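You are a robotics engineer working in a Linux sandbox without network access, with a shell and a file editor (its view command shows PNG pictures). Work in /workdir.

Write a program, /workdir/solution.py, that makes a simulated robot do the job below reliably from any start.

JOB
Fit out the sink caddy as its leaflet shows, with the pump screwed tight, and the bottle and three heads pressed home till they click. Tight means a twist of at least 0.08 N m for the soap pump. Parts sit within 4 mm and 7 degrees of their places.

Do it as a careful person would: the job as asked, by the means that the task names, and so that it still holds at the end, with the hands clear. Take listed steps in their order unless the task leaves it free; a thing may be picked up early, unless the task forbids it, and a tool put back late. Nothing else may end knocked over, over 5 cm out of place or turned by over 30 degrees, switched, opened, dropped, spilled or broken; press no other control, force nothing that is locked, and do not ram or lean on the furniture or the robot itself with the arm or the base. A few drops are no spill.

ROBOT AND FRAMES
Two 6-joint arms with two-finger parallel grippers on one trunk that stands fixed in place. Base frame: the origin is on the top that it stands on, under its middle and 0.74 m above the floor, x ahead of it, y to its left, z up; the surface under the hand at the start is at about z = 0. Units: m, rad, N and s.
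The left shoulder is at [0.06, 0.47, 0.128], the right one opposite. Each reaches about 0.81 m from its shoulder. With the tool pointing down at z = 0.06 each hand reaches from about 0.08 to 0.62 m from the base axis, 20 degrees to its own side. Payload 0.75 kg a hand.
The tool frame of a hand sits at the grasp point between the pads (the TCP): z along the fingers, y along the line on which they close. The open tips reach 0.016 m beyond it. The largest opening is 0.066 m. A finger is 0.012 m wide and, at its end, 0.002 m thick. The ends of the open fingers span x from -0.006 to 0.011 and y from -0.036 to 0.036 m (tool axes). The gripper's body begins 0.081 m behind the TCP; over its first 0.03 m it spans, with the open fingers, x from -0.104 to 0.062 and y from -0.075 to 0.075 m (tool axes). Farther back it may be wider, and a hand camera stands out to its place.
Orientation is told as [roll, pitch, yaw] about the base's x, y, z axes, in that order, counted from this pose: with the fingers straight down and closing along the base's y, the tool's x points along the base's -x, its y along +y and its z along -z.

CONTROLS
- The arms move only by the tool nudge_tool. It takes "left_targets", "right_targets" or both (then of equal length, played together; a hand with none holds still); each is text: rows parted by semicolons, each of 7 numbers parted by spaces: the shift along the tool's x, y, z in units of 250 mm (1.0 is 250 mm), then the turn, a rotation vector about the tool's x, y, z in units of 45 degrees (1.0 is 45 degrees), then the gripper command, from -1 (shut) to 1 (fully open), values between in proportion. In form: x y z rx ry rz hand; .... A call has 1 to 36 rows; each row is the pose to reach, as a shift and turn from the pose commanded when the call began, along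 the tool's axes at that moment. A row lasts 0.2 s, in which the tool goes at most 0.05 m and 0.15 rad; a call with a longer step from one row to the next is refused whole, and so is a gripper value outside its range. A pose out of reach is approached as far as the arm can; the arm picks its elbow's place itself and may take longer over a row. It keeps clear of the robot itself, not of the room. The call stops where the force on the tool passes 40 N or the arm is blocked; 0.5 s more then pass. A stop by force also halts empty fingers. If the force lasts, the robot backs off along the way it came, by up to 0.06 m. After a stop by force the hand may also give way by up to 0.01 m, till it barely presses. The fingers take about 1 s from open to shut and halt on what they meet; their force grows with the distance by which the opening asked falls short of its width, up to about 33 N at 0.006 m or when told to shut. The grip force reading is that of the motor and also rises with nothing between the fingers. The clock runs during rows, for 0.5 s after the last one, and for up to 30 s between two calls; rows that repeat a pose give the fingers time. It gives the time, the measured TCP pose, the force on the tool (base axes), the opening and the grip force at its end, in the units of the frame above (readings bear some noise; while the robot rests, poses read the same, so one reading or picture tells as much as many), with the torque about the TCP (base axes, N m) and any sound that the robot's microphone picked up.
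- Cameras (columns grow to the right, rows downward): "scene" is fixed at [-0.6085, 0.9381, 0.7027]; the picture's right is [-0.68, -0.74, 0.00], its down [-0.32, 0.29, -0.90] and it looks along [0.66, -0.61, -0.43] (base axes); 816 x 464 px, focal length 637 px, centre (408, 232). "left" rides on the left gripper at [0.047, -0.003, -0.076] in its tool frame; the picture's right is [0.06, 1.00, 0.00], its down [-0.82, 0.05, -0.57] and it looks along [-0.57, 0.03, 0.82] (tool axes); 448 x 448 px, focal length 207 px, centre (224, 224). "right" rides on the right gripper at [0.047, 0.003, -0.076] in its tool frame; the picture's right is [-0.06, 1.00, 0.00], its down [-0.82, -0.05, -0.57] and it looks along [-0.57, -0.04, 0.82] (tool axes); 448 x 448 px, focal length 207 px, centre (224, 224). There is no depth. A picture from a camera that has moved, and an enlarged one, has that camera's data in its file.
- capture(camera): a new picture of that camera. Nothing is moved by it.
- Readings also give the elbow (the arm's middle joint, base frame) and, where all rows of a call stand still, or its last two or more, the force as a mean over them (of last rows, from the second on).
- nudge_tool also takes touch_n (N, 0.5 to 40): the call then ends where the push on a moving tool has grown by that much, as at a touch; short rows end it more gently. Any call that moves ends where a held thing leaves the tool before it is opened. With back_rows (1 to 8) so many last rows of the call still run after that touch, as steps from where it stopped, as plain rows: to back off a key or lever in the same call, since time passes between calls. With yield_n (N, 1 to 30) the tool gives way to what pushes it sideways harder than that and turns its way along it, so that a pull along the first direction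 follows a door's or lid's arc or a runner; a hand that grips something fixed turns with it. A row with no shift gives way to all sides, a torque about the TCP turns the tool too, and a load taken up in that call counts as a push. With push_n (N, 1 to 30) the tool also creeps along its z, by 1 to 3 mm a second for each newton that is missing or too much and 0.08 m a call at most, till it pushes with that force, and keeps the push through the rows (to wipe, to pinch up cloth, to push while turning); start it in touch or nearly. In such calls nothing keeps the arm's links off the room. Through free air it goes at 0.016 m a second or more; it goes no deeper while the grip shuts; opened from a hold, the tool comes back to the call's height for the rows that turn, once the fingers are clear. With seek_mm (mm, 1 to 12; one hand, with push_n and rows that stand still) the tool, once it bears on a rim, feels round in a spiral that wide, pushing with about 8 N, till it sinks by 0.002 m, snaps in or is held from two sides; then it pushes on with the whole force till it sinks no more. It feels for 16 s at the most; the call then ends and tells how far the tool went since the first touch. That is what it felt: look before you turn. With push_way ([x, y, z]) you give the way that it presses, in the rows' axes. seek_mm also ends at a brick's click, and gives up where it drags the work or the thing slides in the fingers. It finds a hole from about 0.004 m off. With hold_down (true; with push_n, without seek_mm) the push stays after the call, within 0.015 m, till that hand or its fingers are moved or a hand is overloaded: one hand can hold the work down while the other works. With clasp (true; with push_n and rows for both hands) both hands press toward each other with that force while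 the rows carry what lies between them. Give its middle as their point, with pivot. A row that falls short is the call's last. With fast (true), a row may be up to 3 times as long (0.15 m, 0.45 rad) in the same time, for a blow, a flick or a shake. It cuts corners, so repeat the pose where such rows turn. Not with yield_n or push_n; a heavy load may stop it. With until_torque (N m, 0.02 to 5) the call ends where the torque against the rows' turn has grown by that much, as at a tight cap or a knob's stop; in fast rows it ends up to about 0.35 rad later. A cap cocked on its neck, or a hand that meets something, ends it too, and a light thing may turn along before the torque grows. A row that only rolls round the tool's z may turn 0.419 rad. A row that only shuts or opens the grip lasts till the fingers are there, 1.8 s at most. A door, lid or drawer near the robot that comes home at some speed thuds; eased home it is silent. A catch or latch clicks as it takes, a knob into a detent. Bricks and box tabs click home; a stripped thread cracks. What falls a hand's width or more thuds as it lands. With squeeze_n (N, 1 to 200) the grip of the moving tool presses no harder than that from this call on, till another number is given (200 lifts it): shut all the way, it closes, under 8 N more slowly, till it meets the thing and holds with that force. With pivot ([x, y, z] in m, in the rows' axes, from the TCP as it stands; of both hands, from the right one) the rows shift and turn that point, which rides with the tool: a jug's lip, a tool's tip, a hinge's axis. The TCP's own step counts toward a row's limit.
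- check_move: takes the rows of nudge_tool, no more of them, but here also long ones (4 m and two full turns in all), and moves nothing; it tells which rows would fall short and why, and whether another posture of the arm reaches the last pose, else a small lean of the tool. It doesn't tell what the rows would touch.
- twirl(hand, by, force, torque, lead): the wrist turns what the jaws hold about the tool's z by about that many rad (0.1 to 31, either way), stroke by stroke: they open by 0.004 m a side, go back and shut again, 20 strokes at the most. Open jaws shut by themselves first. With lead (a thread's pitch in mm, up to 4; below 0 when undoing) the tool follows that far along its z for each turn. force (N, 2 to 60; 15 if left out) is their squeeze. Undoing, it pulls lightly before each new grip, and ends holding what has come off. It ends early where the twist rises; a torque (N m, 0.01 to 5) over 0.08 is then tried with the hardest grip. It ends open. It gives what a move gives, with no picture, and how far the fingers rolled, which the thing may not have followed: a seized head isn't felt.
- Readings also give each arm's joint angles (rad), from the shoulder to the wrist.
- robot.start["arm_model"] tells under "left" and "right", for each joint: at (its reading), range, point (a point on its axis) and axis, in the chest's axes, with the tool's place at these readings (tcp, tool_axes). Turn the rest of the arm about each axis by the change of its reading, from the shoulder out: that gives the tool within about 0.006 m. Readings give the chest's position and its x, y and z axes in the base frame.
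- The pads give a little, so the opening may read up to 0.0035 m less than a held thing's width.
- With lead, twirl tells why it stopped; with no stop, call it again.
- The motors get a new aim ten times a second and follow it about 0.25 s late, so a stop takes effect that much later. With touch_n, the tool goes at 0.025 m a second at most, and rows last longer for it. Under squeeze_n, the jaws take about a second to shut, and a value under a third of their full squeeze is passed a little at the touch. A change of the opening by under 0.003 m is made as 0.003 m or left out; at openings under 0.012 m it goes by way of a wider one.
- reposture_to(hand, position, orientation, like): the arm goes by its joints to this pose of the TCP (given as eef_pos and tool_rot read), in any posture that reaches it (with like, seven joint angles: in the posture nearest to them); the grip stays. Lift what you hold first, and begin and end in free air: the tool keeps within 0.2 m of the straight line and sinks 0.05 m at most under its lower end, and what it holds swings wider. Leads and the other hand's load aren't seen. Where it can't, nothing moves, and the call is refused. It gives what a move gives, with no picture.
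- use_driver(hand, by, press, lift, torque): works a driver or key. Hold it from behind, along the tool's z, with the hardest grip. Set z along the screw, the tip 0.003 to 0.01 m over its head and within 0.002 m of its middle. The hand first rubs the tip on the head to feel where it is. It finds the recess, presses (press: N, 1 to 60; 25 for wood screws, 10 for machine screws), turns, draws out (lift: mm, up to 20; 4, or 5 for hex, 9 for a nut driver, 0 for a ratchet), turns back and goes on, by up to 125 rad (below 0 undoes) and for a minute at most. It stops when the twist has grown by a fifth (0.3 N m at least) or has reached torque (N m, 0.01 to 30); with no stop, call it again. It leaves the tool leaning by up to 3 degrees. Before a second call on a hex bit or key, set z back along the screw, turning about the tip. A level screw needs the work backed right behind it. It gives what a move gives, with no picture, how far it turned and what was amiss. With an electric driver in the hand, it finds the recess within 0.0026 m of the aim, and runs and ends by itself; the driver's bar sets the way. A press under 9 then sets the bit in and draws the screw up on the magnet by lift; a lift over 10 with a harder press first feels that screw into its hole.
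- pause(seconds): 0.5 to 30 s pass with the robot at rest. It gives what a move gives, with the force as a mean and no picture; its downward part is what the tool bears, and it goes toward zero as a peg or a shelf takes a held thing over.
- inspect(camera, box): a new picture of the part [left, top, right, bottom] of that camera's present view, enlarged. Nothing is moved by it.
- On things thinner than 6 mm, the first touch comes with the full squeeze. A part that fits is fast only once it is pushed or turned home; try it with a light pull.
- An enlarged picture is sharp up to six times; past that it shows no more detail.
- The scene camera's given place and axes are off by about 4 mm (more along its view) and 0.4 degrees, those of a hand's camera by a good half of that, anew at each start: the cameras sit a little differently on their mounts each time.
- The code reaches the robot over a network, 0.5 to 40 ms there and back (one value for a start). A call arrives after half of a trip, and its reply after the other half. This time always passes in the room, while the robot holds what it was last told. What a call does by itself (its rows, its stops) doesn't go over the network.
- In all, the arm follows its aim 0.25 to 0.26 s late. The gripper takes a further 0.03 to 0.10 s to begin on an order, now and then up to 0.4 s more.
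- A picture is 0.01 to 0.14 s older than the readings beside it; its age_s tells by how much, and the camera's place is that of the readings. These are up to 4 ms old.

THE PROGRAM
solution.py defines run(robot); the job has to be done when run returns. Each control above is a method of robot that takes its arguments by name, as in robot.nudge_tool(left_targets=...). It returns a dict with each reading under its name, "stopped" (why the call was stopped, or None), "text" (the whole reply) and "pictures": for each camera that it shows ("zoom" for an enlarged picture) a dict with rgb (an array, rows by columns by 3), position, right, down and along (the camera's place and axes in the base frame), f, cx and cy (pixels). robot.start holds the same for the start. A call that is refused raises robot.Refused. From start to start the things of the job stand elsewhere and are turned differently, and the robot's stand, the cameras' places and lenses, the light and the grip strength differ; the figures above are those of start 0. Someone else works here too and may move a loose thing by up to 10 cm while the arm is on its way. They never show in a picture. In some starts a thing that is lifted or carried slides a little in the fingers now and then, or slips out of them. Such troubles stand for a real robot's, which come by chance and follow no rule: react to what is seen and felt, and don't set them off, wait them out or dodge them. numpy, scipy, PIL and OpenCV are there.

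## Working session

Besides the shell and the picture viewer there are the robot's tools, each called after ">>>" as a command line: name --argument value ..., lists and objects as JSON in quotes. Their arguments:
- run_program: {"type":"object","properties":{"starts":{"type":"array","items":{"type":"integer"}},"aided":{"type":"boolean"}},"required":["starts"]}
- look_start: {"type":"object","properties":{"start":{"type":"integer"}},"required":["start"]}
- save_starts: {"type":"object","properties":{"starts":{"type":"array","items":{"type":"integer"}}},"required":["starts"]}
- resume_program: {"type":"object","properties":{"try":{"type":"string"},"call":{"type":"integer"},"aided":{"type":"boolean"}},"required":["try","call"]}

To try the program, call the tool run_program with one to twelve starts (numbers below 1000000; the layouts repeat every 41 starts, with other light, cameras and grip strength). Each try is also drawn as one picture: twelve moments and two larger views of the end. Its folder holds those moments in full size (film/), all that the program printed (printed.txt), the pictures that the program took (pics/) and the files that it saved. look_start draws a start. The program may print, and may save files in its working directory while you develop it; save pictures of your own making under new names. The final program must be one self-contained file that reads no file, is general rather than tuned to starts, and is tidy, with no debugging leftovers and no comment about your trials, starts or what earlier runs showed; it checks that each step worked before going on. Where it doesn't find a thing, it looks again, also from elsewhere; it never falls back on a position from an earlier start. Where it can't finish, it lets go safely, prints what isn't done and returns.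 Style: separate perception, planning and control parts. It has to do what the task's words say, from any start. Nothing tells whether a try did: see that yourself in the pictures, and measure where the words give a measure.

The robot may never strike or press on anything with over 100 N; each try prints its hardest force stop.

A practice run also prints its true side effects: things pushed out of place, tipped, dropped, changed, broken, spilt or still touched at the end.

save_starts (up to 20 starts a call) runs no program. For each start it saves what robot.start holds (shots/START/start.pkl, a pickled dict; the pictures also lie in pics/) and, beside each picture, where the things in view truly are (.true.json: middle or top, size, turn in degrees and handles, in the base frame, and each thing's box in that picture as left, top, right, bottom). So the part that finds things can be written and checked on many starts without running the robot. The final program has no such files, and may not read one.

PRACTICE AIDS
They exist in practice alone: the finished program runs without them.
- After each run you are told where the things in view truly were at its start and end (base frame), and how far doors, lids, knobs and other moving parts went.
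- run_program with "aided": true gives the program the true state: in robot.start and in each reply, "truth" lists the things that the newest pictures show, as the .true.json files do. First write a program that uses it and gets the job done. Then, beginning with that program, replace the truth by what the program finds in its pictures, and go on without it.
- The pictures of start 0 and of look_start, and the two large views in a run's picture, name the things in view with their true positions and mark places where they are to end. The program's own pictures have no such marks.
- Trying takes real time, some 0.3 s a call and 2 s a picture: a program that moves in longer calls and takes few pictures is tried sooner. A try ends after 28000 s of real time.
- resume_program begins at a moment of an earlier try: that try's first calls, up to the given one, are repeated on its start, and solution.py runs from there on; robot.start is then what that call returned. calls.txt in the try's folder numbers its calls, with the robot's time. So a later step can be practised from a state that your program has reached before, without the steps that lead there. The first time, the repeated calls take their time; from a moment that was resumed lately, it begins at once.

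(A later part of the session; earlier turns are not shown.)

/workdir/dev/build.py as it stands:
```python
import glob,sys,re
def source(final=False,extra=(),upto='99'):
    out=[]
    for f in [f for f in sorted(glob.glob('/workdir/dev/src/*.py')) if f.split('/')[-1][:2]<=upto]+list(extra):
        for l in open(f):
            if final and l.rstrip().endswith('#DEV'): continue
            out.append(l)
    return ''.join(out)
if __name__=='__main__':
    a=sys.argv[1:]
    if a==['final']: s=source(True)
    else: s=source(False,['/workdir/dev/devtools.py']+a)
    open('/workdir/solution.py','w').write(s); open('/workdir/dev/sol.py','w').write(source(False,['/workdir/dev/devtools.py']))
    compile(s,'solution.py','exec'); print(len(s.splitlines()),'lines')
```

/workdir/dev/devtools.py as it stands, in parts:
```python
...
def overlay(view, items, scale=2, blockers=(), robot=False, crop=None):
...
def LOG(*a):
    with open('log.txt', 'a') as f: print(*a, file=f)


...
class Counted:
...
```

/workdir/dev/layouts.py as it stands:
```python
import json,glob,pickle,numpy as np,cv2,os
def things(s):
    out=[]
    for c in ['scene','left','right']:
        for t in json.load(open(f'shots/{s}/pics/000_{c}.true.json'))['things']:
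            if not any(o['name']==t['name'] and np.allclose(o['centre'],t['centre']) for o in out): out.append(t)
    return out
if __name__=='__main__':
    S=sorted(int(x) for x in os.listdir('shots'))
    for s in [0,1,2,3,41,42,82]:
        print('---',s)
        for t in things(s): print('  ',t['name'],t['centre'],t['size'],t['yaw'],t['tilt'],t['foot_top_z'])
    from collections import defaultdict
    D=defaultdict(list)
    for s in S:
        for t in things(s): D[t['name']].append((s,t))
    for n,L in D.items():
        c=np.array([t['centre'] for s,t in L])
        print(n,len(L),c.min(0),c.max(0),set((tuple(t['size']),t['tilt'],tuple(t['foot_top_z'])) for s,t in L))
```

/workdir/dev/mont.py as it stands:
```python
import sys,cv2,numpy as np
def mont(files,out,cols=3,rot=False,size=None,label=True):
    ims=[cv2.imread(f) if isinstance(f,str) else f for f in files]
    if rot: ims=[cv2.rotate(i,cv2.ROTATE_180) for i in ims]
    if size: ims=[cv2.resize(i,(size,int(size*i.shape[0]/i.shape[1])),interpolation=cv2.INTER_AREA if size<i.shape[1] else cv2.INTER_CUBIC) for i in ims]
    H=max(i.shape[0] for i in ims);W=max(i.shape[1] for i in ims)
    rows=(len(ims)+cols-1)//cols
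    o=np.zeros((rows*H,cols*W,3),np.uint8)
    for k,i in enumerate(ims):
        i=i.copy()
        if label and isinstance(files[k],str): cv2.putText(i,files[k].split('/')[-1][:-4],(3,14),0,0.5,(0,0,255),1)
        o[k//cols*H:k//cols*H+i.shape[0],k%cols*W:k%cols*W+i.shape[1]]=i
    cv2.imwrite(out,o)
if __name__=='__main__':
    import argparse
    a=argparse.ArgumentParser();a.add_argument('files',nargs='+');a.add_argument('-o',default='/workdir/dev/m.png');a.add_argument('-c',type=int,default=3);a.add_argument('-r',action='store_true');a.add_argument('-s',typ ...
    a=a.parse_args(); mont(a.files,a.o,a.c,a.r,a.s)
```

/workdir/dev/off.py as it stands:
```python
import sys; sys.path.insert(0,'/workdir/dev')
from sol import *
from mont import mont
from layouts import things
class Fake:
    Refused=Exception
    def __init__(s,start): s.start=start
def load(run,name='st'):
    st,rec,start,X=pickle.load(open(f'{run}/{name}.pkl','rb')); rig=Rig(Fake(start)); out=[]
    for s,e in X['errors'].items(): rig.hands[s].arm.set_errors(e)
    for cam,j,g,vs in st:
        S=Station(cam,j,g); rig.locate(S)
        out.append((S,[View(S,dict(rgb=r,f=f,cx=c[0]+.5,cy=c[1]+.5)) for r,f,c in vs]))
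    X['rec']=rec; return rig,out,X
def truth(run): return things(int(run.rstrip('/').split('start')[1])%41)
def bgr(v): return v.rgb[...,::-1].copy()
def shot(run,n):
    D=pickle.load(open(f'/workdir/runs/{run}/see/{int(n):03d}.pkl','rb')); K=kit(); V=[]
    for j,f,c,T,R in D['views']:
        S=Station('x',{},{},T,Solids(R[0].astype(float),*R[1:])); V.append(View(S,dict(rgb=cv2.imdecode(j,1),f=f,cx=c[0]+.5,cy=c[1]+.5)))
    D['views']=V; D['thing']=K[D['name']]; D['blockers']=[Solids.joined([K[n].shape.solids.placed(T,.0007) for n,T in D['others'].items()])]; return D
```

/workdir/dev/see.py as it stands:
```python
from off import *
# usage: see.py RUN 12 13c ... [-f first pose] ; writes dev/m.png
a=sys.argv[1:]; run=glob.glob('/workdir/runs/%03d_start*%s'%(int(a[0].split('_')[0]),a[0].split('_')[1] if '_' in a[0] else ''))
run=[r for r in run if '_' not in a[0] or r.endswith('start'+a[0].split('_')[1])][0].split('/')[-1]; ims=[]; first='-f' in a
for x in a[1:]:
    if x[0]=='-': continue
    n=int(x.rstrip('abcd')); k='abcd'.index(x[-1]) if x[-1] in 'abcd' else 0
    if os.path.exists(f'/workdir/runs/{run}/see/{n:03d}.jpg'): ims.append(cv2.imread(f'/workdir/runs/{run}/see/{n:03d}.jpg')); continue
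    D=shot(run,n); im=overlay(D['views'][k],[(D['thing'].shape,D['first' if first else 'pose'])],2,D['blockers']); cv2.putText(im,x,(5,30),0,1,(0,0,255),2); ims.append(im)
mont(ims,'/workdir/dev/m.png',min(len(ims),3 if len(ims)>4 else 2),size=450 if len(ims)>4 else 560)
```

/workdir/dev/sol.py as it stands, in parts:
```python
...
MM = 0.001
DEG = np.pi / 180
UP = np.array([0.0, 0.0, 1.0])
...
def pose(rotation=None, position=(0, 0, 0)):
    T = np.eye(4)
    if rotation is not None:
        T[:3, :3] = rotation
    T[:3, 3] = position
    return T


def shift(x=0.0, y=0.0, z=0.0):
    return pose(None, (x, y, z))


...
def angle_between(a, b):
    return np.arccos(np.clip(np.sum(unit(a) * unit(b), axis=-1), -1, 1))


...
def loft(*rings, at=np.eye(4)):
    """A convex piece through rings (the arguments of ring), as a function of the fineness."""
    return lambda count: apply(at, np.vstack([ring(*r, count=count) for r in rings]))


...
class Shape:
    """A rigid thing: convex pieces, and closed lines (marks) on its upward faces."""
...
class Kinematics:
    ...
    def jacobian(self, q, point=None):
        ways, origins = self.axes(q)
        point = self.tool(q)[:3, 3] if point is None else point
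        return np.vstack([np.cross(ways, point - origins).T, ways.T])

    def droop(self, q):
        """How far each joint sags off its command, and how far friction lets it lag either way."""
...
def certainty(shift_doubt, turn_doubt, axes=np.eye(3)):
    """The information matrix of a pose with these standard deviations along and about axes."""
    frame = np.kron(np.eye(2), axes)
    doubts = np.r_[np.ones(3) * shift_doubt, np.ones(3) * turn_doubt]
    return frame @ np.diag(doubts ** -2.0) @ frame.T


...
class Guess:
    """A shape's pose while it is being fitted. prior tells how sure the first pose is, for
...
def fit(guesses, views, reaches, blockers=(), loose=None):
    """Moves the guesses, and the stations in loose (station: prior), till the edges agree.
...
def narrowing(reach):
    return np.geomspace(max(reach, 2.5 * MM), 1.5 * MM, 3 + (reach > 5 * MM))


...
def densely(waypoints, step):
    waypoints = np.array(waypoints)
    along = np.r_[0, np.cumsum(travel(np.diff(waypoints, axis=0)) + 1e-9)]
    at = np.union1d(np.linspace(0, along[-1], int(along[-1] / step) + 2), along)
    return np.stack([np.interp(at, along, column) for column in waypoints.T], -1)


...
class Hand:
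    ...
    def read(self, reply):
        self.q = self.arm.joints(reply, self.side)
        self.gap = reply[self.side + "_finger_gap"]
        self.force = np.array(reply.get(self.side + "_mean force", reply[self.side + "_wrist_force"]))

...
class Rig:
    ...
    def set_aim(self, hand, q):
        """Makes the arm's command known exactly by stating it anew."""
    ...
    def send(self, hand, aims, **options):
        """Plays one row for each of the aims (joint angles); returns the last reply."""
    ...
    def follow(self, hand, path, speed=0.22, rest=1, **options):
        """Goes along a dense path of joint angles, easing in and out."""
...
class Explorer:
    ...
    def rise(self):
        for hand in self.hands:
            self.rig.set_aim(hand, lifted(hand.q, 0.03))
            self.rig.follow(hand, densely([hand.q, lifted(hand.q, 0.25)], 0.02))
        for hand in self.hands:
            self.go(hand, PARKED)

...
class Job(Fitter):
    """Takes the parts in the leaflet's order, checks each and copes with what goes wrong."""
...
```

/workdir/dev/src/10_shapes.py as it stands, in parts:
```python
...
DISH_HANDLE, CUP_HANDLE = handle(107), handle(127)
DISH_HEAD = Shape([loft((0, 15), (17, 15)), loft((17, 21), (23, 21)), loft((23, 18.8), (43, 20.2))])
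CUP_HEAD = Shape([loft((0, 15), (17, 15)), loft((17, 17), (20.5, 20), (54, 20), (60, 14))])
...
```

>>> resume_program --try "027_start0" --call 580

```text
start 0: the program ran to its end; ended at 1041 s after 81 calls; force stops 0; side effects: caddy dish head is still touched; picture: runs/028_start0/film.png
truly, at the start (base frame, m): sink caddy middle [0.373, 0.043, 0.021], turned -85.0 degrees; caddy divider middle [0.391, 0.422, 0.032], turned -98.0 degrees; caddy divider middle [0.385, 0.378, 0.032], turned -98.0 degrees; washing-up pad middle [0.208, 0.243, 0.013], turned -88.0 degrees; washing-up pad middle [0.08, 0.143, 0.013], turned -88.0 degrees; washing-up pad middle [0.239, 0.026, 0.013], turned 166.0 degrees; dish brush handle middle [0.36, -0.154, 0.054], turned -66.0 degrees; cup brush handle middle [0.287, -0.175, 0.064], turned -64.0 degrees; dish soap bottle middle [0.212, 0.497, 0.027], turned 81.0 degrees; soap pump middle [0.276, 0.289, 0.017], turned -80.0 degrees; pump head middle [0.106, 0.269, 0.011], turned 79.0 degrees; dish brush head middle [0.368, -0.226, 0.022], turned -173.0 degrees; cup brush head middle [0.237, -0.346, 0.02], turned -19.0 degrees; caddy leaflet middle [0.559, 0.087, 0.133], turned -88.0 degrees; packing block middle [0.385, 0.378, 0.034], turned -98.0 degrees
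truly, at the end (base frame, m): sink caddy middle [0.369, 0.045, 0.021], turned -83.0 degrees; caddy divider middle [0.369, 0.049, 0.038], turned -83.0 degrees; caddy divider middle [0.365, 0.084, 0.038], turned -83.0 degrees; washing-up pad middle [0.208, 0.243, 0.013], turned -88.0 degrees; washing-up pad middle [0.08, 0.143, 0.013], turned -88.0 degrees; washing-up pad middle [0.239, 0.026, 0.013], turned 166.0 degrees; dish brush handle middle [0.251, -0.459, 0.293], turned -92.0 degrees; cup brush handle middle [0.383, -0.072, 0.074], turned -108.0 degrees; dish soap bottle middle [0.357, 0.156, 0.058], turned -173.0 degrees; soap pump middle [0.357, 0.156, 0.083], turned 172.0 degrees; pump head middle [0.358, 0.143, 0.133], turned -84.0 degrees; dish brush head middle [0.308, -0.475, 0.319], turned -85.0 degrees; cup brush head middle [0.237, -0.346, 0.02], turned -19.0 degrees; packing block middle [0.385, 0.379, 0.034], turned -98.0 degrees
Trying again: the dish head does not sit right yet.
Trying again: the dish head does not go in.
Trying again: the dish head in the hand is not where it was expected.
Giving up: the dish head could not be fitted.
Not done: dish head, cup head, blue pad, yellow pad, red pad.
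```

```bash
cd /workdir; cut -c1-150 runs/028_start0/log.txt | head -90
```

```text
CHECKPOINT dish head 580 t 896.9 cpu 1
   route dish head seat 0.12
   pick right lean 15 up 0.0 cost 0.02 [ 362.9  -230.35   29.8 ]
  [1] dish head sup 0.74 seen 344 moved [-0.6 -0.5  0. ] mm [ 0.  -0.  -2.2] deg
  [2] dish head sup 0.66 seen 346 moved [ 0.3 -0.1 -0. ] mm [-0.   0.   2.1] deg
   eased in [-0.42  0.16 -0.51] [-0.4  0.1  0.5]
   grasp gap 0.04
  [3] dish head in the hand sup 0.74 seen 336 moved [0.4 0.7 0.2] mm [-3.3  3.1  0. ] deg
CHECKPOINT picked 592 t 916.0 cpu 2
   route dish head seat 0.1
   seat right lean 15 up 0.0 cost 0.1 [375.1  -22.67 135.23]
  [4] dish head in the hand sup 0.75 seen 336 moved [-0.1 -0.1  0. ] mm [-0.   0.1  0. ] deg
  [5] caddy sup 0.87 seen 1117 moved [ 0.1 -0.1 -0. ] mm [ 0.  -0.  -0.1] deg
  [6] caddy sup 0.99 seen 1614 moved [ 0.2  0.1 -0.3] mm [ 0.3 -1.   0. ] deg
  [7] dish handle sup 0.94 seen 712 moved [-0.3 -0.1 -0.8] mm [-0.1 -0.1 -0.5] deg
  [8] dish head sup 0.69 seen 910 moved [-0.2 -0.1  0.2] mm [ 0.4  0.5 -0.2] deg
   at 8.0 [ 1.69 -0.4  16.95] [0.3 0.8 1.1]
   at 4.0 [ 1.03  1.24 16.12] [-1.3 -1.5 -1.7]
   at 0.0 [ 0.73 -0.84 13.35] [-0.6  0.5  0.2]
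   at -3.0 [ 0.64 -1.64  9.97] [-0.8 -0.5  2.4]
   bear 3.0 [ 1.3  -0.48  8.04] [0.2 1.6 3.3] 0.04
   bear 3.0 [ 0.44 -1.24  7.04] [-1.4 -3.   1.2] 0.04
   bear 3.0 [ 1.01 -0.77  6.52] [-0.9 -1.   1.4] 0.04
   bear 4.5 [ 1.9  -0.02  5.92] [0.8 0.9 8.1] 0.04
   bear 6.0 [ 1.33 -1.13  5.69] [-0.5  0.3  4.1] 0.04
   bear 7.5 [ 1.59 -2.27  4.43] [-1.4 -1.   5.4] 0.04
   bear 3.0 [ 0.63 -0.42  4.42] [0.4 2.3 6.2] 0.04
   bear 4.5 [-0.08 -0.31  4.34] [-1.4 -1.9  5.1] 0.04
   bear 6.0 [ 1.35 -1.97  4.  ] [-0.6 -0.1  5.7] 0.04
   bear 7.5 [ 2.36 -1.71  2.61] [-1.3 -1.4  6.3] 0.04
   bear 3.0 [ 1.22 -0.06  2.51] [1.5 1.8 7.3] 0.04
   bear 12.0 [-0.22 -1.63  2.07] [-0.2   0.46  8.76] 0.04
   bear 19.0 [-0.28 -1.53  1.83] [ 0.76  1.84 12.4 ] 0.04
   bear 26.0 [-1.4  -1.8   1.94] [ 0.5   1.28 16.77] 0.04
   call 622 nudge_tool None {'heard': 'snap'}
   bear 33.0 [-1.9  -2.57  0.86] [ 1.02  2.44 19.27] 0.04
   bear 1.0 [-1.24 -1.9   1.44] [-1.05 -1.03  1.44] 0.04
  [9] snap down
CHECKPOINT released 628 t 979.6 cpu 3
  [10] caddy sup 0.93 seen 1338 moved [-0.4  0.  -0. ] mm [ 0.  -0.   0.1] deg
  [11] caddy sup 0.95 seen 1759 moved [-0.1 -0.1  0.1] mm [ 0.1 -0.2  0. ] deg
  [12] dish handle sup 0.96 seen 352 moved [0.8 1.8 1.1] mm [-0.6  0.6 -0.1] deg
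  [13] dish head sup 0.73 seen 1030 moved [-0.1  0.9  0.1] mm [ 3.9 -0.2 -4.5] deg
   misfit [ 0.83  1.54 10.39]
TROUBLE 632 the dish head does not sit right yet
CHECKPOINT dish head 632 t 979.6 cpu 3
   seat right lean 9 up 0.0 cost 0.1 [375.36 -19.24 136.36]
  [14] dish head sup 0.73 seen 212 moved [-0.2 -4.5 -0.2] mm [-7.5  1.5 -0.7] deg
  [15] dish head sup 0.77 seen 232 moved [-0.3 -0.6 -0.4] mm [-2.   0.6 -0.1] deg
   eased in [0.54 0.52 2.38] [-4.  -4.2 -1.9]
   grasp gap 0.0403
   bear 3.0 [ 1.55 -2.85  5.94] [-0.2 -0.8 -0.7] 0.0403
   bear 4.5 [ 1.16 -2.6   5.75] [-2.6 -3.5 -2.2] 0.0403
   bear 6.0 [ 1.19 -2.82  1.85] [2.5 4.3 1.1] 0.0403
   bear 3.0 [ 1.44 -2.29  7.26] [-3.7 -4.9 -1.7] 0.0403
   bear 4.5 [ 1.8  -2.13  7.7 ] [1.2 2.1 0.8] 0.0403
   bear 6.0 [ 1.73 -2.21 10.1 ] [-3.9 -5.6 -2.6] 0.0403
   bear 7.5 [ 1.96 -3.75 11.57] [-3.8 -5.7 -2.7] 0.0403
TROUBLE 653 the dish head does not go in
CHECKPOINT dish head 653 t 1025.9 cpu 4
   route dish head table 1.31
   table right lean 0 up 0.0 cost 0.0 [ 345. -315.   30.]
  [16] dish head in the hand sup 0.43 seen 334 moved [0.1 0.  4.7] mm [-1.1 -0.4  0.3] deg
TROUBLE 655 the dish head in the hand is not where it was expected
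END 661 1041.0 cpu 5
```

```bash
cd /workdir; cat > dev/t30.py <<'E'
import pickle,numpy as np,sys
np.set_printoptions(suppress=True,precision=1,linewidth=200)
def moves(run):
    out=[]
    with open(f'/workdir/runs/{run}/moves.pkl','rb') as f:
        while True:
            try: out.append(pickle.load(f))
            except EOFError: return out
if __name__=='__main__':
  M=moves(sys.argv[1]); last={}
  for side,aim,q,(sag,lag),tau,F,load in M:
    dq=q-last.get(side,q); last[side]=q
    if side==sys.argv[2]: print('dq',(dq*1e3).round(0).astype(int),'lead',(aim-q+sag)*1e3,'tau',(tau).round(2).tolist(),'F',F)
  print(sag*1e3,lag*1e3)
E
python3 dev/t30.py 028_start0 right | head -64 | cut -c1-170; python3 dev/see.py 28 3 8c 13 13c
```

```text
dq [0 0 0 0 0 0] lead [-1.5 -9.4 -1.1  3.1  3.9 -9.6] tau [0.02, -0.17, -0.96, 0.08, -0.46, 0.06] F [2.  1.8 0.5]
dq [  -1  115   33  -13 -155   35] lead [11.9 11.8  2.1 -6.1  0.1 17.4] tau [-0.32, -0.51, -0.32, -0.16, 0.04, -0.04] F [ 0.4 -0.9  1.6]
dq [ 0  1 -1  0  1  0] lead [11.8 10.6  2.8 -6.1 -1.3 17.2] tau [0.1, -0.32, -0.2, 0.04, 0.03, 0.01] F [-0.3  0.2  1. ]
dq [  4  38   0  16 -37 -35] lead [10.6  9.3  2.8 -1.1  0.1  4.2] tau [0.36, -0.46, -0.32, 0.1, 0.01, -0.01] F [-0.6  0.7  1.4]
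dq [  5  39   2  -4 -39  -4] lead [ 5.2  8.6  6.8  2.6 -1.9 -5.3] tau [-0.12, -0.28, -0.28, -0.0, -0.01, 0.03] F [0.4 0.  0.9]
dq [ -5  11   2   6 -11 -14] lead [ 1.1  8.7  6.6  1.9 -3.4  3.7] tau [0.14, -0.08, 0.05, 0.03, 0.11, -0.01] F [-0.4  0.1  0.5]
dq [-1  1  1  2 -1 -3] lead [ 1.8  7.9  6.   0.4 -2.3  6.7] tau [0.15, -1.25, -0.55, -0.03, 0.08, -0.04] F [-1.  -0.4  3.7]
dq [ -4 -46 -29  -5  79   5] lead [  4.3 -15.5  -6.6   1.8   7.3  -1.1] tau [0.03, 0.54, 0.17, 0.0, -0.14, -0.0] F [ 0.5  0.5 -1.8]
dq [ 306  316 -861  -42  458  163] lead [  4.2  21.  -10.3  -1.3   5.7   0.1] tau [0.41, -0.56, -0.14, 0.11, 0.16, -0.02] F [-1.1 -0.3  1.1]
dq [  4  19  19 -13 -26   3] lead [ 7.6 15.1 -0.6 -5.2  7.7  4. ] tau [0.1, -0.51, -0.51, 0.03, -0.16, 0.02] F [0.3 0.8 1.1]
dq [ 1  0  6 -1 -3 -2] lead [10.5 -9.9  9.5 -6.8 -2.1  6.3] tau [0.15, -0.36, -0.75, 0.04, -0.46, 0.01] F [1.  1.9 0.7]
dq [ 8 -3 11 -6 -9  7] lead [  5.5 -13.5   1.7  -0.4   2.    3.2] tau [-0.17, -0.16, -1.31, -0.1, -0.92, -0.02] F [3.2 4.  0.6]
dq [ -1  -1 -13   2  11   2] lead [ -1.7 -12.4  -0.6   5.2  -2.6   0.9] tau [-0.06, 0.71, 0.45, 0.0, -0.0, -0.01] F [ 0.1 -0.1 -1.5]
dq [-5 -1  8  3 -8 -6] lead [ -1.  -11.8   3.7   4.7  -1.4  -1.9] tau [0.14, -0.05, -0.93, -0.01, -0.69, -0.04] F [2.  3.2 0.3]
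dq [  0   0   1   3 -10   2] lead [ 3.1  9.8 -9.8  2.1  8.8 -3.5] tau [0.08, 0.8, 0.98, 0.02, 0.4, 0.01] F [-1.3 -1.5 -1.7]
dq [ 0  3  2 -4  7 -3] lead [ 4.6 13.   7.8 -1.5  2.2 -0.2] tau [0.44, -0.16, -0.14, 0.15, -0.08, -0.0] F [-0.6  0.5  0.2]
dq [ -1   0  11   1 -10  -2] lead [ 7.1 15.3  8.9 -2.  -8.   1.6] tau [0.15, -1.22, -0.57, 0.11, 0.1, 0.07] F [-0.8 -0.5  2.4]
dq [  1   0   8  -4 -16   4] lead [ 0.8 10.3  2.   4.4  7.5  0.8] tau [0.45, -1.86, -1.61, 0.07, -0.57, -0.03] F [0.2 1.6 3.3]
dq [ 0 -4  9  1 -6  1] lead [ 0.8 15.1 -2.5  3.1  7.5 -0.3] tau [-0.32, -0.81, 0.21, -0.1, 0.42, 0.01] F [-1.4 -3.   1.2]
dq [-1  4 -6  1  3 -2] lead [ 1.5 11.5  5.7  2.   1.2  1.9] tau [0.08, -0.92, -0.33, -0.02, 0.02, -0.0] F [-0.9 -1.   1.4]
dq [ -1  -1   6   0 -12   2] lead [ 2.2 14.7  2.2  1.8 13.   0.2] tau [-0.05, -4.36, -3.18, -0.12, -0.73, -0.01] F [0.8 0.9 8.1]
dq [-2  2 -4  5 10 -6] lead [ 4.  14.9  8.9 -2.8  1.7  6.1] tau [0.33, -2.08, -1.32, 0.02, -0.12, -0.03] F [-0.5  0.3  4.1]
dq [ 0 -2  7 -4 -5  8] lead [ 4.1 18.3  3.6  1.6  6.7 -1.4] tau [0.3, -3.0, -1.62, 0.05, -0.11, 0.02] F [-1.4 -1.   5.4]
dq [ 4  0  2 -1 -6  2] lead [ 0.5 14.6  1.7  2.4  6.1 -3.6] tau [0.6, -3.23, -2.62, 0.1, -0.69, -0.04] F [0.4 2.3 6.2]
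dq [ 1 -1  2  1 -1 -3] lead [-0.5 17.3  0.8  1.6  8.1 -0.3] tau [0.05, -2.97, -1.47, -0.03, -0.08, -0.0] F [-1.4 -1.9  5.1]
dq [-5  1 -2  4  4 -5] lead [ 4.8 17.9  3.7 -2.3  4.6  4.8] tau [0.27, -2.92, -1.78, 0.06, -0.12, -0.01] F [-0.6 -0.1  5.7]
dq [ 0  2  1 -5 -5  3] lead [ 4.3 17.3  4.4  2.6 10.   2. ] tau [0.15, -3.41, -1.8, -0.02, -0.04, -0.0] F [-1.3 -1.4  6.3]
dq [ 4  1 -1 -1 -2  2] lead [ 0.7 12.6  4.9  3.2  5.3 -0.1] tau [-0.05, -3.89, -3.13, -0.12, -0.85, -0.03] F [1.5 1.8 7.3]
dq [ 0 -1  1  2  8 -3] lead [ 0.3 21.8  5.8  2.6  9.   2.3] tau [0.3, -4.93, -3.4, -0.02, -0.8, -0.03] F [-0.2  0.5  8.8]
dq [0 1 0 1 0 3] lead [ 0.  28.8 12.6  2.6 12.2 -0.8] tau [0.31, -6.87, -5.08, -0.04, -1.32, -0.02] F [ 0.8  1.8 12.4]
dq [ 0 -3  4  4  0 -2] lead [-0.5 39.  14.8 -0.1 16.6  0.9] tau [0.24, -9.26, -6.54, -0.01, -1.51, 0.03] F [ 0.5  1.3 16.8]
dq [-1  0  2  2  1 -1] lead [-0.2 46.  17.7 -1.  20.2  2.2] tau [0.4, -10.41, -7.55, 0.03, -1.72, 0.01] F [ 1.   2.4 19.3]
dq [ 1 -1  0 -3 -4  1] lead [ 0.6 13.6 -4.1 -1.7 -0.6  2. ] tau [0.15, -0.64, -0.02, 0.05, 0.33, -0.0] F [-1.1 -1.   1.4]
dq [-2  2  0  2 -2 -2] lead [ 2.1 11.2 -4.3 -3.3  1.   4.2] tau [-0.22, -0.11, 0.54, -0.06, 0.43, 0.03] F [-1.2 -2.3  0.1]
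dq [   0 -121  -55    3  178   -6] lead [  7.5 -10.  -16.8  -1.4  11.    4.6] tau [-0.11, 0.83, 0.25, -0.03, -0.23, -0.01] F [ 0.9  0.9 -1.6]
dq [ 0 -1 -5  0  5  0] lead [  7.2  -9.  -11.3  -1.2   6.3   4.3] tau [-0.12, 0.86, 0.44, -0.05, -0.08, -0.02] F [ 0.6  0.3 -1.7]
dq [ -30  243 -449   79  375 2690] lead [ 0.7 13.7 -6.8 -1.3  4.2  5.9] tau [0.04, -0.61, 0.3, 0.04, 0.64, 0.0] F [-2.2 -3.   0.4]
dq [  20  145 -100  -58   72   26] lead [  9.9  32.1 -37.1  -6.   22.    8.2] tau [-0.14, -0.0, 0.61, -0.02, 0.72, -0.01] F [-1.8 -3.  -0.2]
dq [ 1  0  1 -1 -3  1] lead [  9.2  32.  -37.9  -4.8  24.9   7.6] tau [-0.1, -0.47, -0.3, 0.03, -0.0, -0.03] F [0.5 0.2 1.1]
dq [ 13  65 -71 -14  52  13] lead [  7.9  32.1 -39.5  -4.9  25.1   3.5] tau [-0.46, 0.52, 1.12, -0.11, 0.98, -0.03] F [-2.4 -5.  -1.4]
dq [  0  10 -18   1  12   0] lead [  3.2  22.1 -23.   -5.8  13.5  -5.2] tau [0.2, 0.59, 0.64, 0.1, 0.4, 0.0] F [-1.5 -1.5 -1.2]
dq [ -3 -17  89  -7 -69  -5] lead [  0.4  -9.3 -10.4   1.4   6.7  -0.2] tau [0.09, -0.45, -1.49, -0.02, -1.42, -0.0] F [4.1 6.1 1. ]
dq [  0 -12  28   7 -24   0] lead [  0.4 -11.8  -7.1   2.4   8.3  -0. ] tau [0.18, -0.15, -1.32, 0.05, -1.36, -0.01] F [3.9 6.1 0.5]
dq [-1 -1  0  2  6 -1] lead [  1.1  12.2 -15.5  -0.    9.4   0.6] tau [0.16, 1.01, 1.31, 0.07, 0.83, -0.01] F [-2.8 -3.5 -2. ]
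dq [  0   2 -16  -1   4   0] lead [ 3.1 14.6 -8.1 -5.1  5.7  0.5] tau [0.49, 0.9, 1.44, 0.22, 1.05, -0.02] F [-4.  -4.2 -1.9]
dq [ 0  2 -4 -1  4  0] lead [ 3.1 12.5 -4.2 -4.4  2.1  0.6] tau [-0.09, 0.07, 0.97, 0.01, 1.03, 0.01] F [-3.1 -4.7 -0.4]
dq [ -15   22  -59   27   49 -114] lead [ 5.2 11.8 -1.3 -0.6 -3.8  2.9] tau [-0.15, 0.36, 0.31, -0.02, 0.14, -0.02] F [-0.2 -0.8 -0.7]
dq [  2  11 -20  -3  16   2] lead [  3.1   8.4 -10.5   2.5   4.5   1. ] tau [0.02, 1.12, 1.29, 0.06, 0.84, 0.03] F [-2.6 -3.5 -2.2]
dq [ 0  5  4 -1 -3  0] lead [  3.    5.  -12.7   3.2   6.8   1.2] tau [0.26, -0.49, -1.03, 0.11, -0.92, -0.01] F [2.5 4.3 1.1]
dq [  0 -10   0   1  -2  -1] lead [ 3.4  7.2  6.8  2.  -8.3  2.2] tau [0.12, 0.8, 1.4, 0.1, 1.18, -0.02] F [-3.7 -4.9 -1.7]
dq [  0  10 -19  -2  13   1] lead [ 3.   5.6 -3.1  3.7  2.1  0.9] tau [0.13, -0.35, -0.55, 0.07, -0.43, -0.0] F [1.2 2.1 0.8]
dq [-1  0 -9  2  7  2] lead [ 3.7  7.6  3.8  1.8 -3.2 -0.7] tau [-0.03, 1.31, 1.79, -0.04, 1.36, -0.01] F [-3.9 -5.6 -2.6]
dq [-2  1 -6  1  9 -1] lead [ 5.8 12.  -3.9  1.3 -1.5  0.1] tau [-0.11, 1.32, 1.77, -0.09, 1.33, -0.02] F [-3.8 -5.7 -2.7]
dq [   0   40 -125    1   85   -1] lead [  7.9  30.6 -43.8   0.4  23.7   1.5] tau [-0.03, 1.81, 1.81, -0.01, 1.22, -0.0] F [-3.6 -5.1 -3.7]
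dq [ -461  -780  1629     8  -870 -1398] lead [  4.8 -12.1  18.1  -7.2  -3.8  -8.3] tau [0.14, -0.89, -1.7, 0.35, -0.63, 0.07] F [2.6 2.1 2.1]
dq [  -4 -116 -151   -3  274    0] lead [  4.3 -12.6  -3.9   0.4   0.4  -0.7] tau [0.09, 0.41, -0.18, 0.07, -0.44, 0.01] F [ 1.4  1.1 -1.5]
dq [ -504  -285  -345   -33   629 -1312] lead [  9.  -11.2  -7.1   1.    8.3   7.4] tau [0.01, 0.23, 0.26, 0.02, -0.12, 0.02] F [ 0.1  0.1 -1.3]
[ 0.   7.2  8.4  0.2  0.5 -0. ] [2.2 6.7 7.5 3.5 3.5 3. ]
```

View /workdir/dev/m.png

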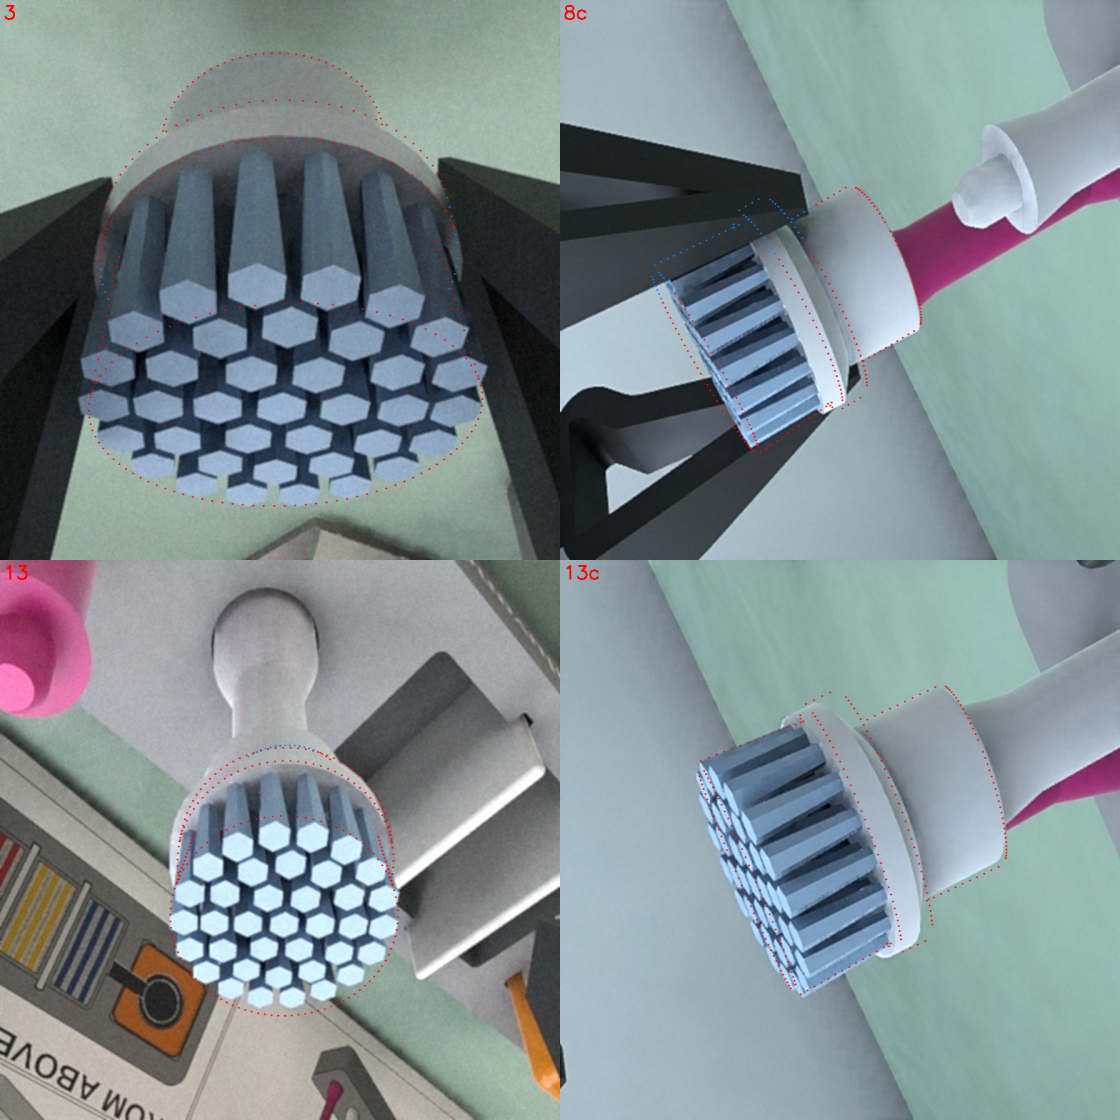

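```bash
cd /workdir; python3 - <<'E'
p='/workdir/dev/src/10_shapes.py'; s=open(p).read()
o="DISH_HEAD = Shape([loft((0, 15), (17, 15)), loft((17, 21), (23, 21)), loft((23, 18.8), (43, 20.2))])"
assert o in s
s=s.replace(o,"DISH_HEAD = Shape([loft((0, 15), (20, 15)), loft((20, 20.9), (25, 20.9)),\n                   loft((25, 18.6), (41.8, 20.3), (42.4, 20.14), (42.84, 19.7), (43, 19.1))])")
open(p,'w').write(s)
E
cat > dev/x6.py <<'E'


def run(robot):
    cv2.setNumThreads(1); ex = Job(Counted(robot)); rig = ex.rig; ex.rise(); h = ex.hands[1]
    for q in ([0.3, 0.1, 0.9, 0, 1.3, 0], [0.9, 0.3, 0.7, 0.5, 1.2, 1.0]):
        q = np.array(q); rig.follow(h, densely([h.q, q], 0.02))
        for k in range(9):
            q = q + [0, 0.03, -0.06, 0, 0.03, 0]; r = rig.follow(h, densely([h.q, q], 0.02), 0.08)
            print('bend %.2f' % (q[2] - h.arm.crook), 'lead', (h.aim - h.q + h.arm.droop(h.q)[0]) * 1e3, [l for l in r['text'].splitlines() if not l.startswith(('left', 'right_', 't:', 'chest'))])
        rig.set_aim(h, h.q - [0, 0.1, -0.3, 0, 0, 0])
    print(h.arm.crook, h.arm.limits, h.arm.upper, h.arm.fore, h.arm.hand)
E
python3 dev/build.py dev/x6.py
```

```text
2466 lines
```

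>>> run_program --starts '[0]'

```text
start 0: the program ran to its end; ended at 43 s after 28 calls; force stops 0; side effects: none; picture: runs/029_start0/film.png
truly, at the start (base frame, m): sink caddy middle [0.373, 0.043, 0.021], turned -85.0 degrees; caddy divider middle [0.391, 0.422, 0.032], turned -98.0 degrees; caddy divider middle [0.385, 0.378, 0.032], turned -98.0 degrees; washing-up pad middle [0.208, 0.243, 0.013], turned -88.0 degrees; washing-up pad middle [0.08, 0.143, 0.013], turned -88.0 degrees; washing-up pad middle [0.239, 0.026, 0.013], turned 166.0 degrees; dish brush handle middle [0.36, -0.154, 0.054], turned -66.0 degrees; cup brush handle middle [0.287, -0.175, 0.064], turned -64.0 degrees; dish soap bottle middle [0.212, 0.497, 0.027], turned 81.0 degrees; soap pump middle [0.276, 0.289, 0.017], turned -80.0 degrees; pump head middle [0.106, 0.269, 0.011], turned 79.0 degrees; dish brush head middle [0.368, -0.226, 0.022], turned -173.0 degrees; cup brush head middle [0.237, -0.346, 0.02], turned -19.0 degrees; caddy leaflet middle [0.559, 0.087, 0.133], turned -88.0 degrees; packing block middle [0.385, 0.378, 0.034], turned -98.0 degrees
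truly, at the end (base frame, m): sink caddy middle [0.373, 0.043, 0.021], turned -85.0 degrees; caddy divider middle [0.391, 0.422, 0.032], turned -98.0 degrees; caddy divider middle [0.385, 0.378, 0.032], turned -98.0 degrees; washing-up pad middle [0.208, 0.243, 0.013], turned -88.0 degrees; washing-up pad middle [0.08, 0.143, 0.013], turned -88.0 degrees; washing-up pad middle [0.239, 0.026, 0.013], turned 166.0 degrees; dish brush handle middle [0.36, -0.154, 0.054], turned -66.0 degrees; cup brush handle middle [0.287, -0.175, 0.064], turned -64.0 degrees; dish soap bottle middle [0.212, 0.497, 0.027], turned 81.0 degrees; soap pump middle [0.276, 0.289, 0.017], turned -80.0 degrees; pump head middle [0.106, 0.269, 0.011], turned 79.0 degrees; dish brush head middle [0.368, -0.226, 0.022], turned -173.0 degrees; cup brush head middle [0.237, -0.346, 0.02], turned -19.0 degrees; packing block middle [0.385, 0.378, 0.034], turned -98.0 degrees; caddy leaflet middle [0.559, 0.087, 0.133], turned -88.0 degrees
bend 0.64 lead [  1.43  15.09 -15.04  -1.65   9.76   1.25] ["right joints allow a turn about the tool's z of: [2.967, -2.967]"]
bend 0.58 lead [  1.6   22.87 -27.08  -1.6   13.9    1.62] ["right joints allow a turn about the tool's z of: [2.967, -2.967]"]
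bend 0.52 lead [  2.51  16.91 -19.21  -3.48  13.05   3.71] ["right joints allow a turn about the tool's z of: [2.967, -2.967]"]
bend 0.46 lead [  2.84  21.07 -24.06  -4.13  13.81   4.24] ["right joints allow a turn about the tool's z of: [2.967, -2.967]"]
bend 0.40 lead [  1.45  16.16 -15.43  -1.42  11.22   2.95] ["right joints allow a turn about the tool's z of: [2.967, -2.967]"]
bend 0.34 lead [  0.92  20.4  -24.37  -0.48  14.97   2.44] ["right joints allow a turn about the tool's z of: [2.967, -2.967]"]
bend 0.28 lead [  1.63  17.8  -17.84  -0.89  12.57   2.88] ["right joints allow a turn about the tool's z of: [2.967, -2.967]"]
bend 0.22 lead [  2.01  19.06 -21.19  -2.56  15.16   4.56] ["right joints allow a turn about the tool's z of: [2.967, -2.967]"]
bend 0.16 lead [  2.34  22.13 -39.82  -3.14  22.19   5.1 ] ["right joints allow a turn about the tool's z of: [2.967, -2.967]"]
bend 0.44 lead [-2.75  5.21  3.83  1.75 -1.45 -5.35] ["right joints allow a turn about the tool's z of: [1.92, -4.014]"]
bend 0.38 lead [ -2.91  24.23 -33.26  -2.27  20.25   1.59] ["right joints allow a turn about the tool's z of: [1.92, -4.014]"]
bend 0.32 lead [ -2.76  15.1  -10.67  -2.5    6.44   1.83] ["right joints allow a turn about the tool's z of: [1.92, -4.014]"]
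bend 0.26 lead [-2.27  6.1   5.17 -3.44 -2.46  1.14] ["right joints allow a turn about the tool's z of: [1.92, -4.014]"]
bend 0.20 lead [-1.07 10.35 -4.37 -3.52  4.37  7.47] ["right joints allow a turn about the tool's z of: [1.92, -4.014]"]
bend 0.14 lead [ -2.08  17.74 -15.62   0.21  10.16  -3.91] ["right joints allow a turn about the tool's z of: [1.92, -4.014]"]
bend 0.08 lead [ -1.31  15.37 -11.21  -1.06   8.11   0.63] ["right joints allow a turn about the tool's z of: [1.92, -4.014]"]
bend 0.02 lead [ -1.94  38.53 -71.39  -3.91  31.59  14.6 ] ["right joints allow a turn about the tool's z of: [2.094, -4.014]"]
bend -0.04 lead [ -2.25  30.79 -54.15  -0.94  29.29  13.57] ["right joints allow a turn about the tool's z of: [2.094, -4.014]"]
0.19595667402407657 [[-3.05 -1.82  0.03 -3.05 -1.83 -3.05]
 [ 3.05  1.22  3.11  3.05  2.2   3.05]] 0.30584811590068683 0.30001186643197963 0.19971852693228034
```

```bash
cd /workdir; cat > dev/x6.py <<'E'


def run(robot):
    cv2.setNumThreads(1); ex = Job(Counted(robot)); rig = ex.rig; ex.rise(); h = ex.hands[1]
    q = np.array([0.3, 0.15, 0.7, 0, 1.3, 0]); rig.follow(h, densely([h.q, q], 0.02)); rig.set_aim(h, q); d = np.array([0, 2, -4, 0, 2, 0]) * 1e-3
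    el = lambda: int(round((h.q[2] - q[2]) * 1e3))
    LOG('mm per step', h.arm.jacobian(q)[:3] @ d * 1e3)
    for rows in (1, 4):
        for sign in (1, -1):
            o = []
            for k in range(20): rig.send(h, np.array([h.aim + sign * d] * rows)); o.append(el())
            LOG(rows, sign, o)
    o = []
    for k in range(12): rig.send(h, np.array([h.aim] * 2)); o.append(el())
    LOG('still', o)
    for sign in (1, -1):
        o = []; t = rig.robot.last['t']
        for k in range(14): rig.set_aim(h, h.aim + sign * d); o.append(el())
        LOG('repost', sign, o, rig.robot.last['t'] - t)
    for m in (2, 4, 8, 16):
        o = []
        for k in range(5):
            rig.send(h, np.array([q - m * d] * 2)); rig.send(h, np.array([q] * 2)); o.append(el())
        LOG('from', m, o)
E
python3 dev/build.py dev/x6.py
```

```text
2479 lines
```

>>> run_program --starts '[0]'

```text
start 0: the program ran to its end; ended at 167 s after 168 calls; force stops 0; side effects: none; picture: runs/030_start0/film.png
truly, at the start (base frame, m): sink caddy middle [0.373, 0.043, 0.021], turned -85.0 degrees; caddy divider middle [0.391, 0.422, 0.032], turned -98.0 degrees; caddy divider middle [0.385, 0.378, 0.032], turned -98.0 degrees; washing-up pad middle [0.208, 0.243, 0.013], turned -88.0 degrees; washing-up pad middle [0.08, 0.143, 0.013], turned -88.0 degrees; washing-up pad middle [0.239, 0.026, 0.013], turned 166.0 degrees; dish brush handle middle [0.36, -0.154, 0.054], turned -66.0 degrees; cup brush handle middle [0.287, -0.175, 0.064], turned -64.0 degrees; dish soap bottle middle [0.212, 0.497, 0.027], turned 81.0 degrees; soap pump middle [0.276, 0.289, 0.017], turned -80.0 degrees; pump head middle [0.106, 0.269, 0.011], turned 79.0 degrees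; dish brush head middle [0.368, -0.226, 0.022], turned -173.0 degrees; cup brush head middle [0.237, -0.346, 0.02], turned -19.0 degrees; caddy leaflet middle [0.559, 0.087, 0.133], turned -88.0 degrees; packing block middle [0.385, 0.378, 0.034], turned -98.0 degrees
truly, at the end (base frame, m): sink caddy middle [0.373, 0.043, 0.021], turned -85.0 degrees; caddy divider middle [0.391, 0.422, 0.032], turned -98.0 degrees; caddy divider middle [0.385, 0.378, 0.032], turned -98.0 degrees; washing-up pad middle [0.208, 0.243, 0.013], turned -88.0 degrees; washing-up pad middle [0.08, 0.143, 0.013], turned -88.0 degrees; washing-up pad middle [0.239, 0.026, 0.013], turned 166.0 degrees; dish brush handle middle [0.36, -0.154, 0.054], turned -66.0 degrees; cup brush handle middle [0.287, -0.175, 0.064], turned -64.0 degrees; dish soap bottle middle [0.212, 0.497, 0.027], turned 81.0 degrees; soap pump middle [0.276, 0.289, 0.017], turned -80.0 degrees; pump head middle [0.106, 0.269, 0.011], turned 79.0 degrees; dish brush head middle [0.368, -0.226, 0.022], turned -173.0 degrees; cup brush head middle [0.237, -0.346, 0.02], turned -19.0 degrees; packing block middle [0.385, 0.378, 0.034], turned -98.0 degrees
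```

```bash
cd /workdir; cat runs/030_start0/log.txt
```

```text
mm per step [0.17 0.05 0.24]
1 1 [12, 12, 12, 11, 10, 10, 6, 6, -10, -25, -26, -25, -37, -38, -40, -44, -52, -57, -59, -68]
1 -1 [-68, -69, -69, -56, -56, -57, -49, -49, -49, -49, -28, -26, -26, -26, -27, -10, -2, 3, 3, 4]
4 1 [6, 4, 4, 3, -8, -9, -33, -31, -31, -29, -30, -30, -40, -41, -42, -53, -58, -59, -71, -72]
4 -1 [-72, -73, -73, -69, -59, -58, -58, -58, -50, -37, -26, -25, -4, -2, -1, 0, 0, 6, 6, 6]
still [7, 7, 7, 7, 11, 11, 11, 10, 10, 10, 10, 9]
repost 1 [11, 11, 5, 4, 3, 2, -12, -12, -12, -14, -21, -25, -30, -30] 10.400000000000006
repost -1 [-32, -32, -32, -31, -30, -28, -28, -16, -15, -15, 0, 2, 1, 6] 10.299999999999997
from 2 [14, 19, 17, 17, 11]
from 4 [28, 24, 16, 18, 19]
from 8 [10, 11, 7, 13, 5]
from 16 [22, 37, 35, 26, 28]
```

```bash
cd /workdir; cat > dev/t31.py <<'E'
from off import *
def head(fl=20,ft=25,rf=20.9,rb=18.6,rt=20.3,top=43,rs=15):
    return Shape([loft((0, rs), (fl, rs)), loft((fl, rf), (ft, rf)), loft((ft, rb), (top-1.2, rt), (top-.6, rt-.16), (top-.16, rt-.6), (top, rt-1.2))])
D={n:shot('028_start0',n) for n in (1,2,3,4,8,13,14,15)}
def test(sh,show=False):
    out=[];ims=[]
    for n,d in D.items():
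        T=d['first'] if n in(1,2,3,8) else d['pose']
        T=shift(*T[:3,3]) if n>3 else T
        g=Guess(sh,T,certainty(2*MM,4*DEG)); fit([g],d['views'],narrowing(4*MM),d['blockers'])
        out.append((g.support,angle_between(g.pose[:3,2],UP)/DEG,g.pose[2,3]*1e3))
        if n in (2,3,8,13): ims.append(overlay(d['views'][-2 if n>7 else 0],[(sh,g.pose)],2))
    if show: mont(ims,'/workdir/dev/m.png',2,size=560)
    return np.array(out).T
print(test(head(),True))
for k,vs in dict(fl=(19,21),ft=(24,26),rf=(20.5,21.3),rt=(19.7,20.9),top=(42,44),rs=(14.6,15.4)).items():
    for v in vs: o=test(head(**{k:v})); print(k,v,o[0].mean().round(3),o[1].round(1))
E
rm -f dev/m.png; python3 dev/build.py >/dev/null; python3 dev/t31.py
```

```text
[[  0.81   0.82   0.75   0.8    0.85   0.8    0.74   0.8 ]
 [  0.65   0.69   2.41   4.07   5.19   5.78   0.96   1.61]
 [  1.41   0.9   19.24 137.51 136.18 106.1  107.43 106.83]]
fl 19 0.799 [0.9 1.1 2.4 3.9 5.1 7.8 0.9 1.3]
fl 21 0.804 [0.3 0.3 0.4 4.4 4.7 4.4 1.1 1.7]
ft 24 0.801 [1.2 1.3 1.8 3.  2.9 7.2 0.9 1.4]
ft 26 0.808 [0.1 0.4 1.2 5.  5.3 4.5 1.2 1. ]
rf 20.5 0.817 [0.3 0.2 1.3 4.8 5.5 5.9 1.9 2.7]
rf 21.3 0.793 [1.6 1.5 3.1 3.2 5.3 5.9 1.7 1. ]
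rt 19.7 0.79 [0.6 2.5 2.1 4.1 5.1 5.4 1.8 0.8]
rt 20.9 0.815 [0.9 0.9 1.  3.8 5.2 5.7 2.3 2.6]
top 42 0.797 [0.6 2.2 1.9 3.3 4.7 4.8 1.1 1.9]
top 44 0.819 [0.7 0.8 1.1 3.6 6.1 7.  1.3 1.5]
rs 14.6 0.808 [1.6 1.6 3.6 3.2 5.4 5.9 1.  1.6]
rs 15.4 0.802 [0.4 0.3 0.8 5.  5.8 4.7 1.  1.6]
```

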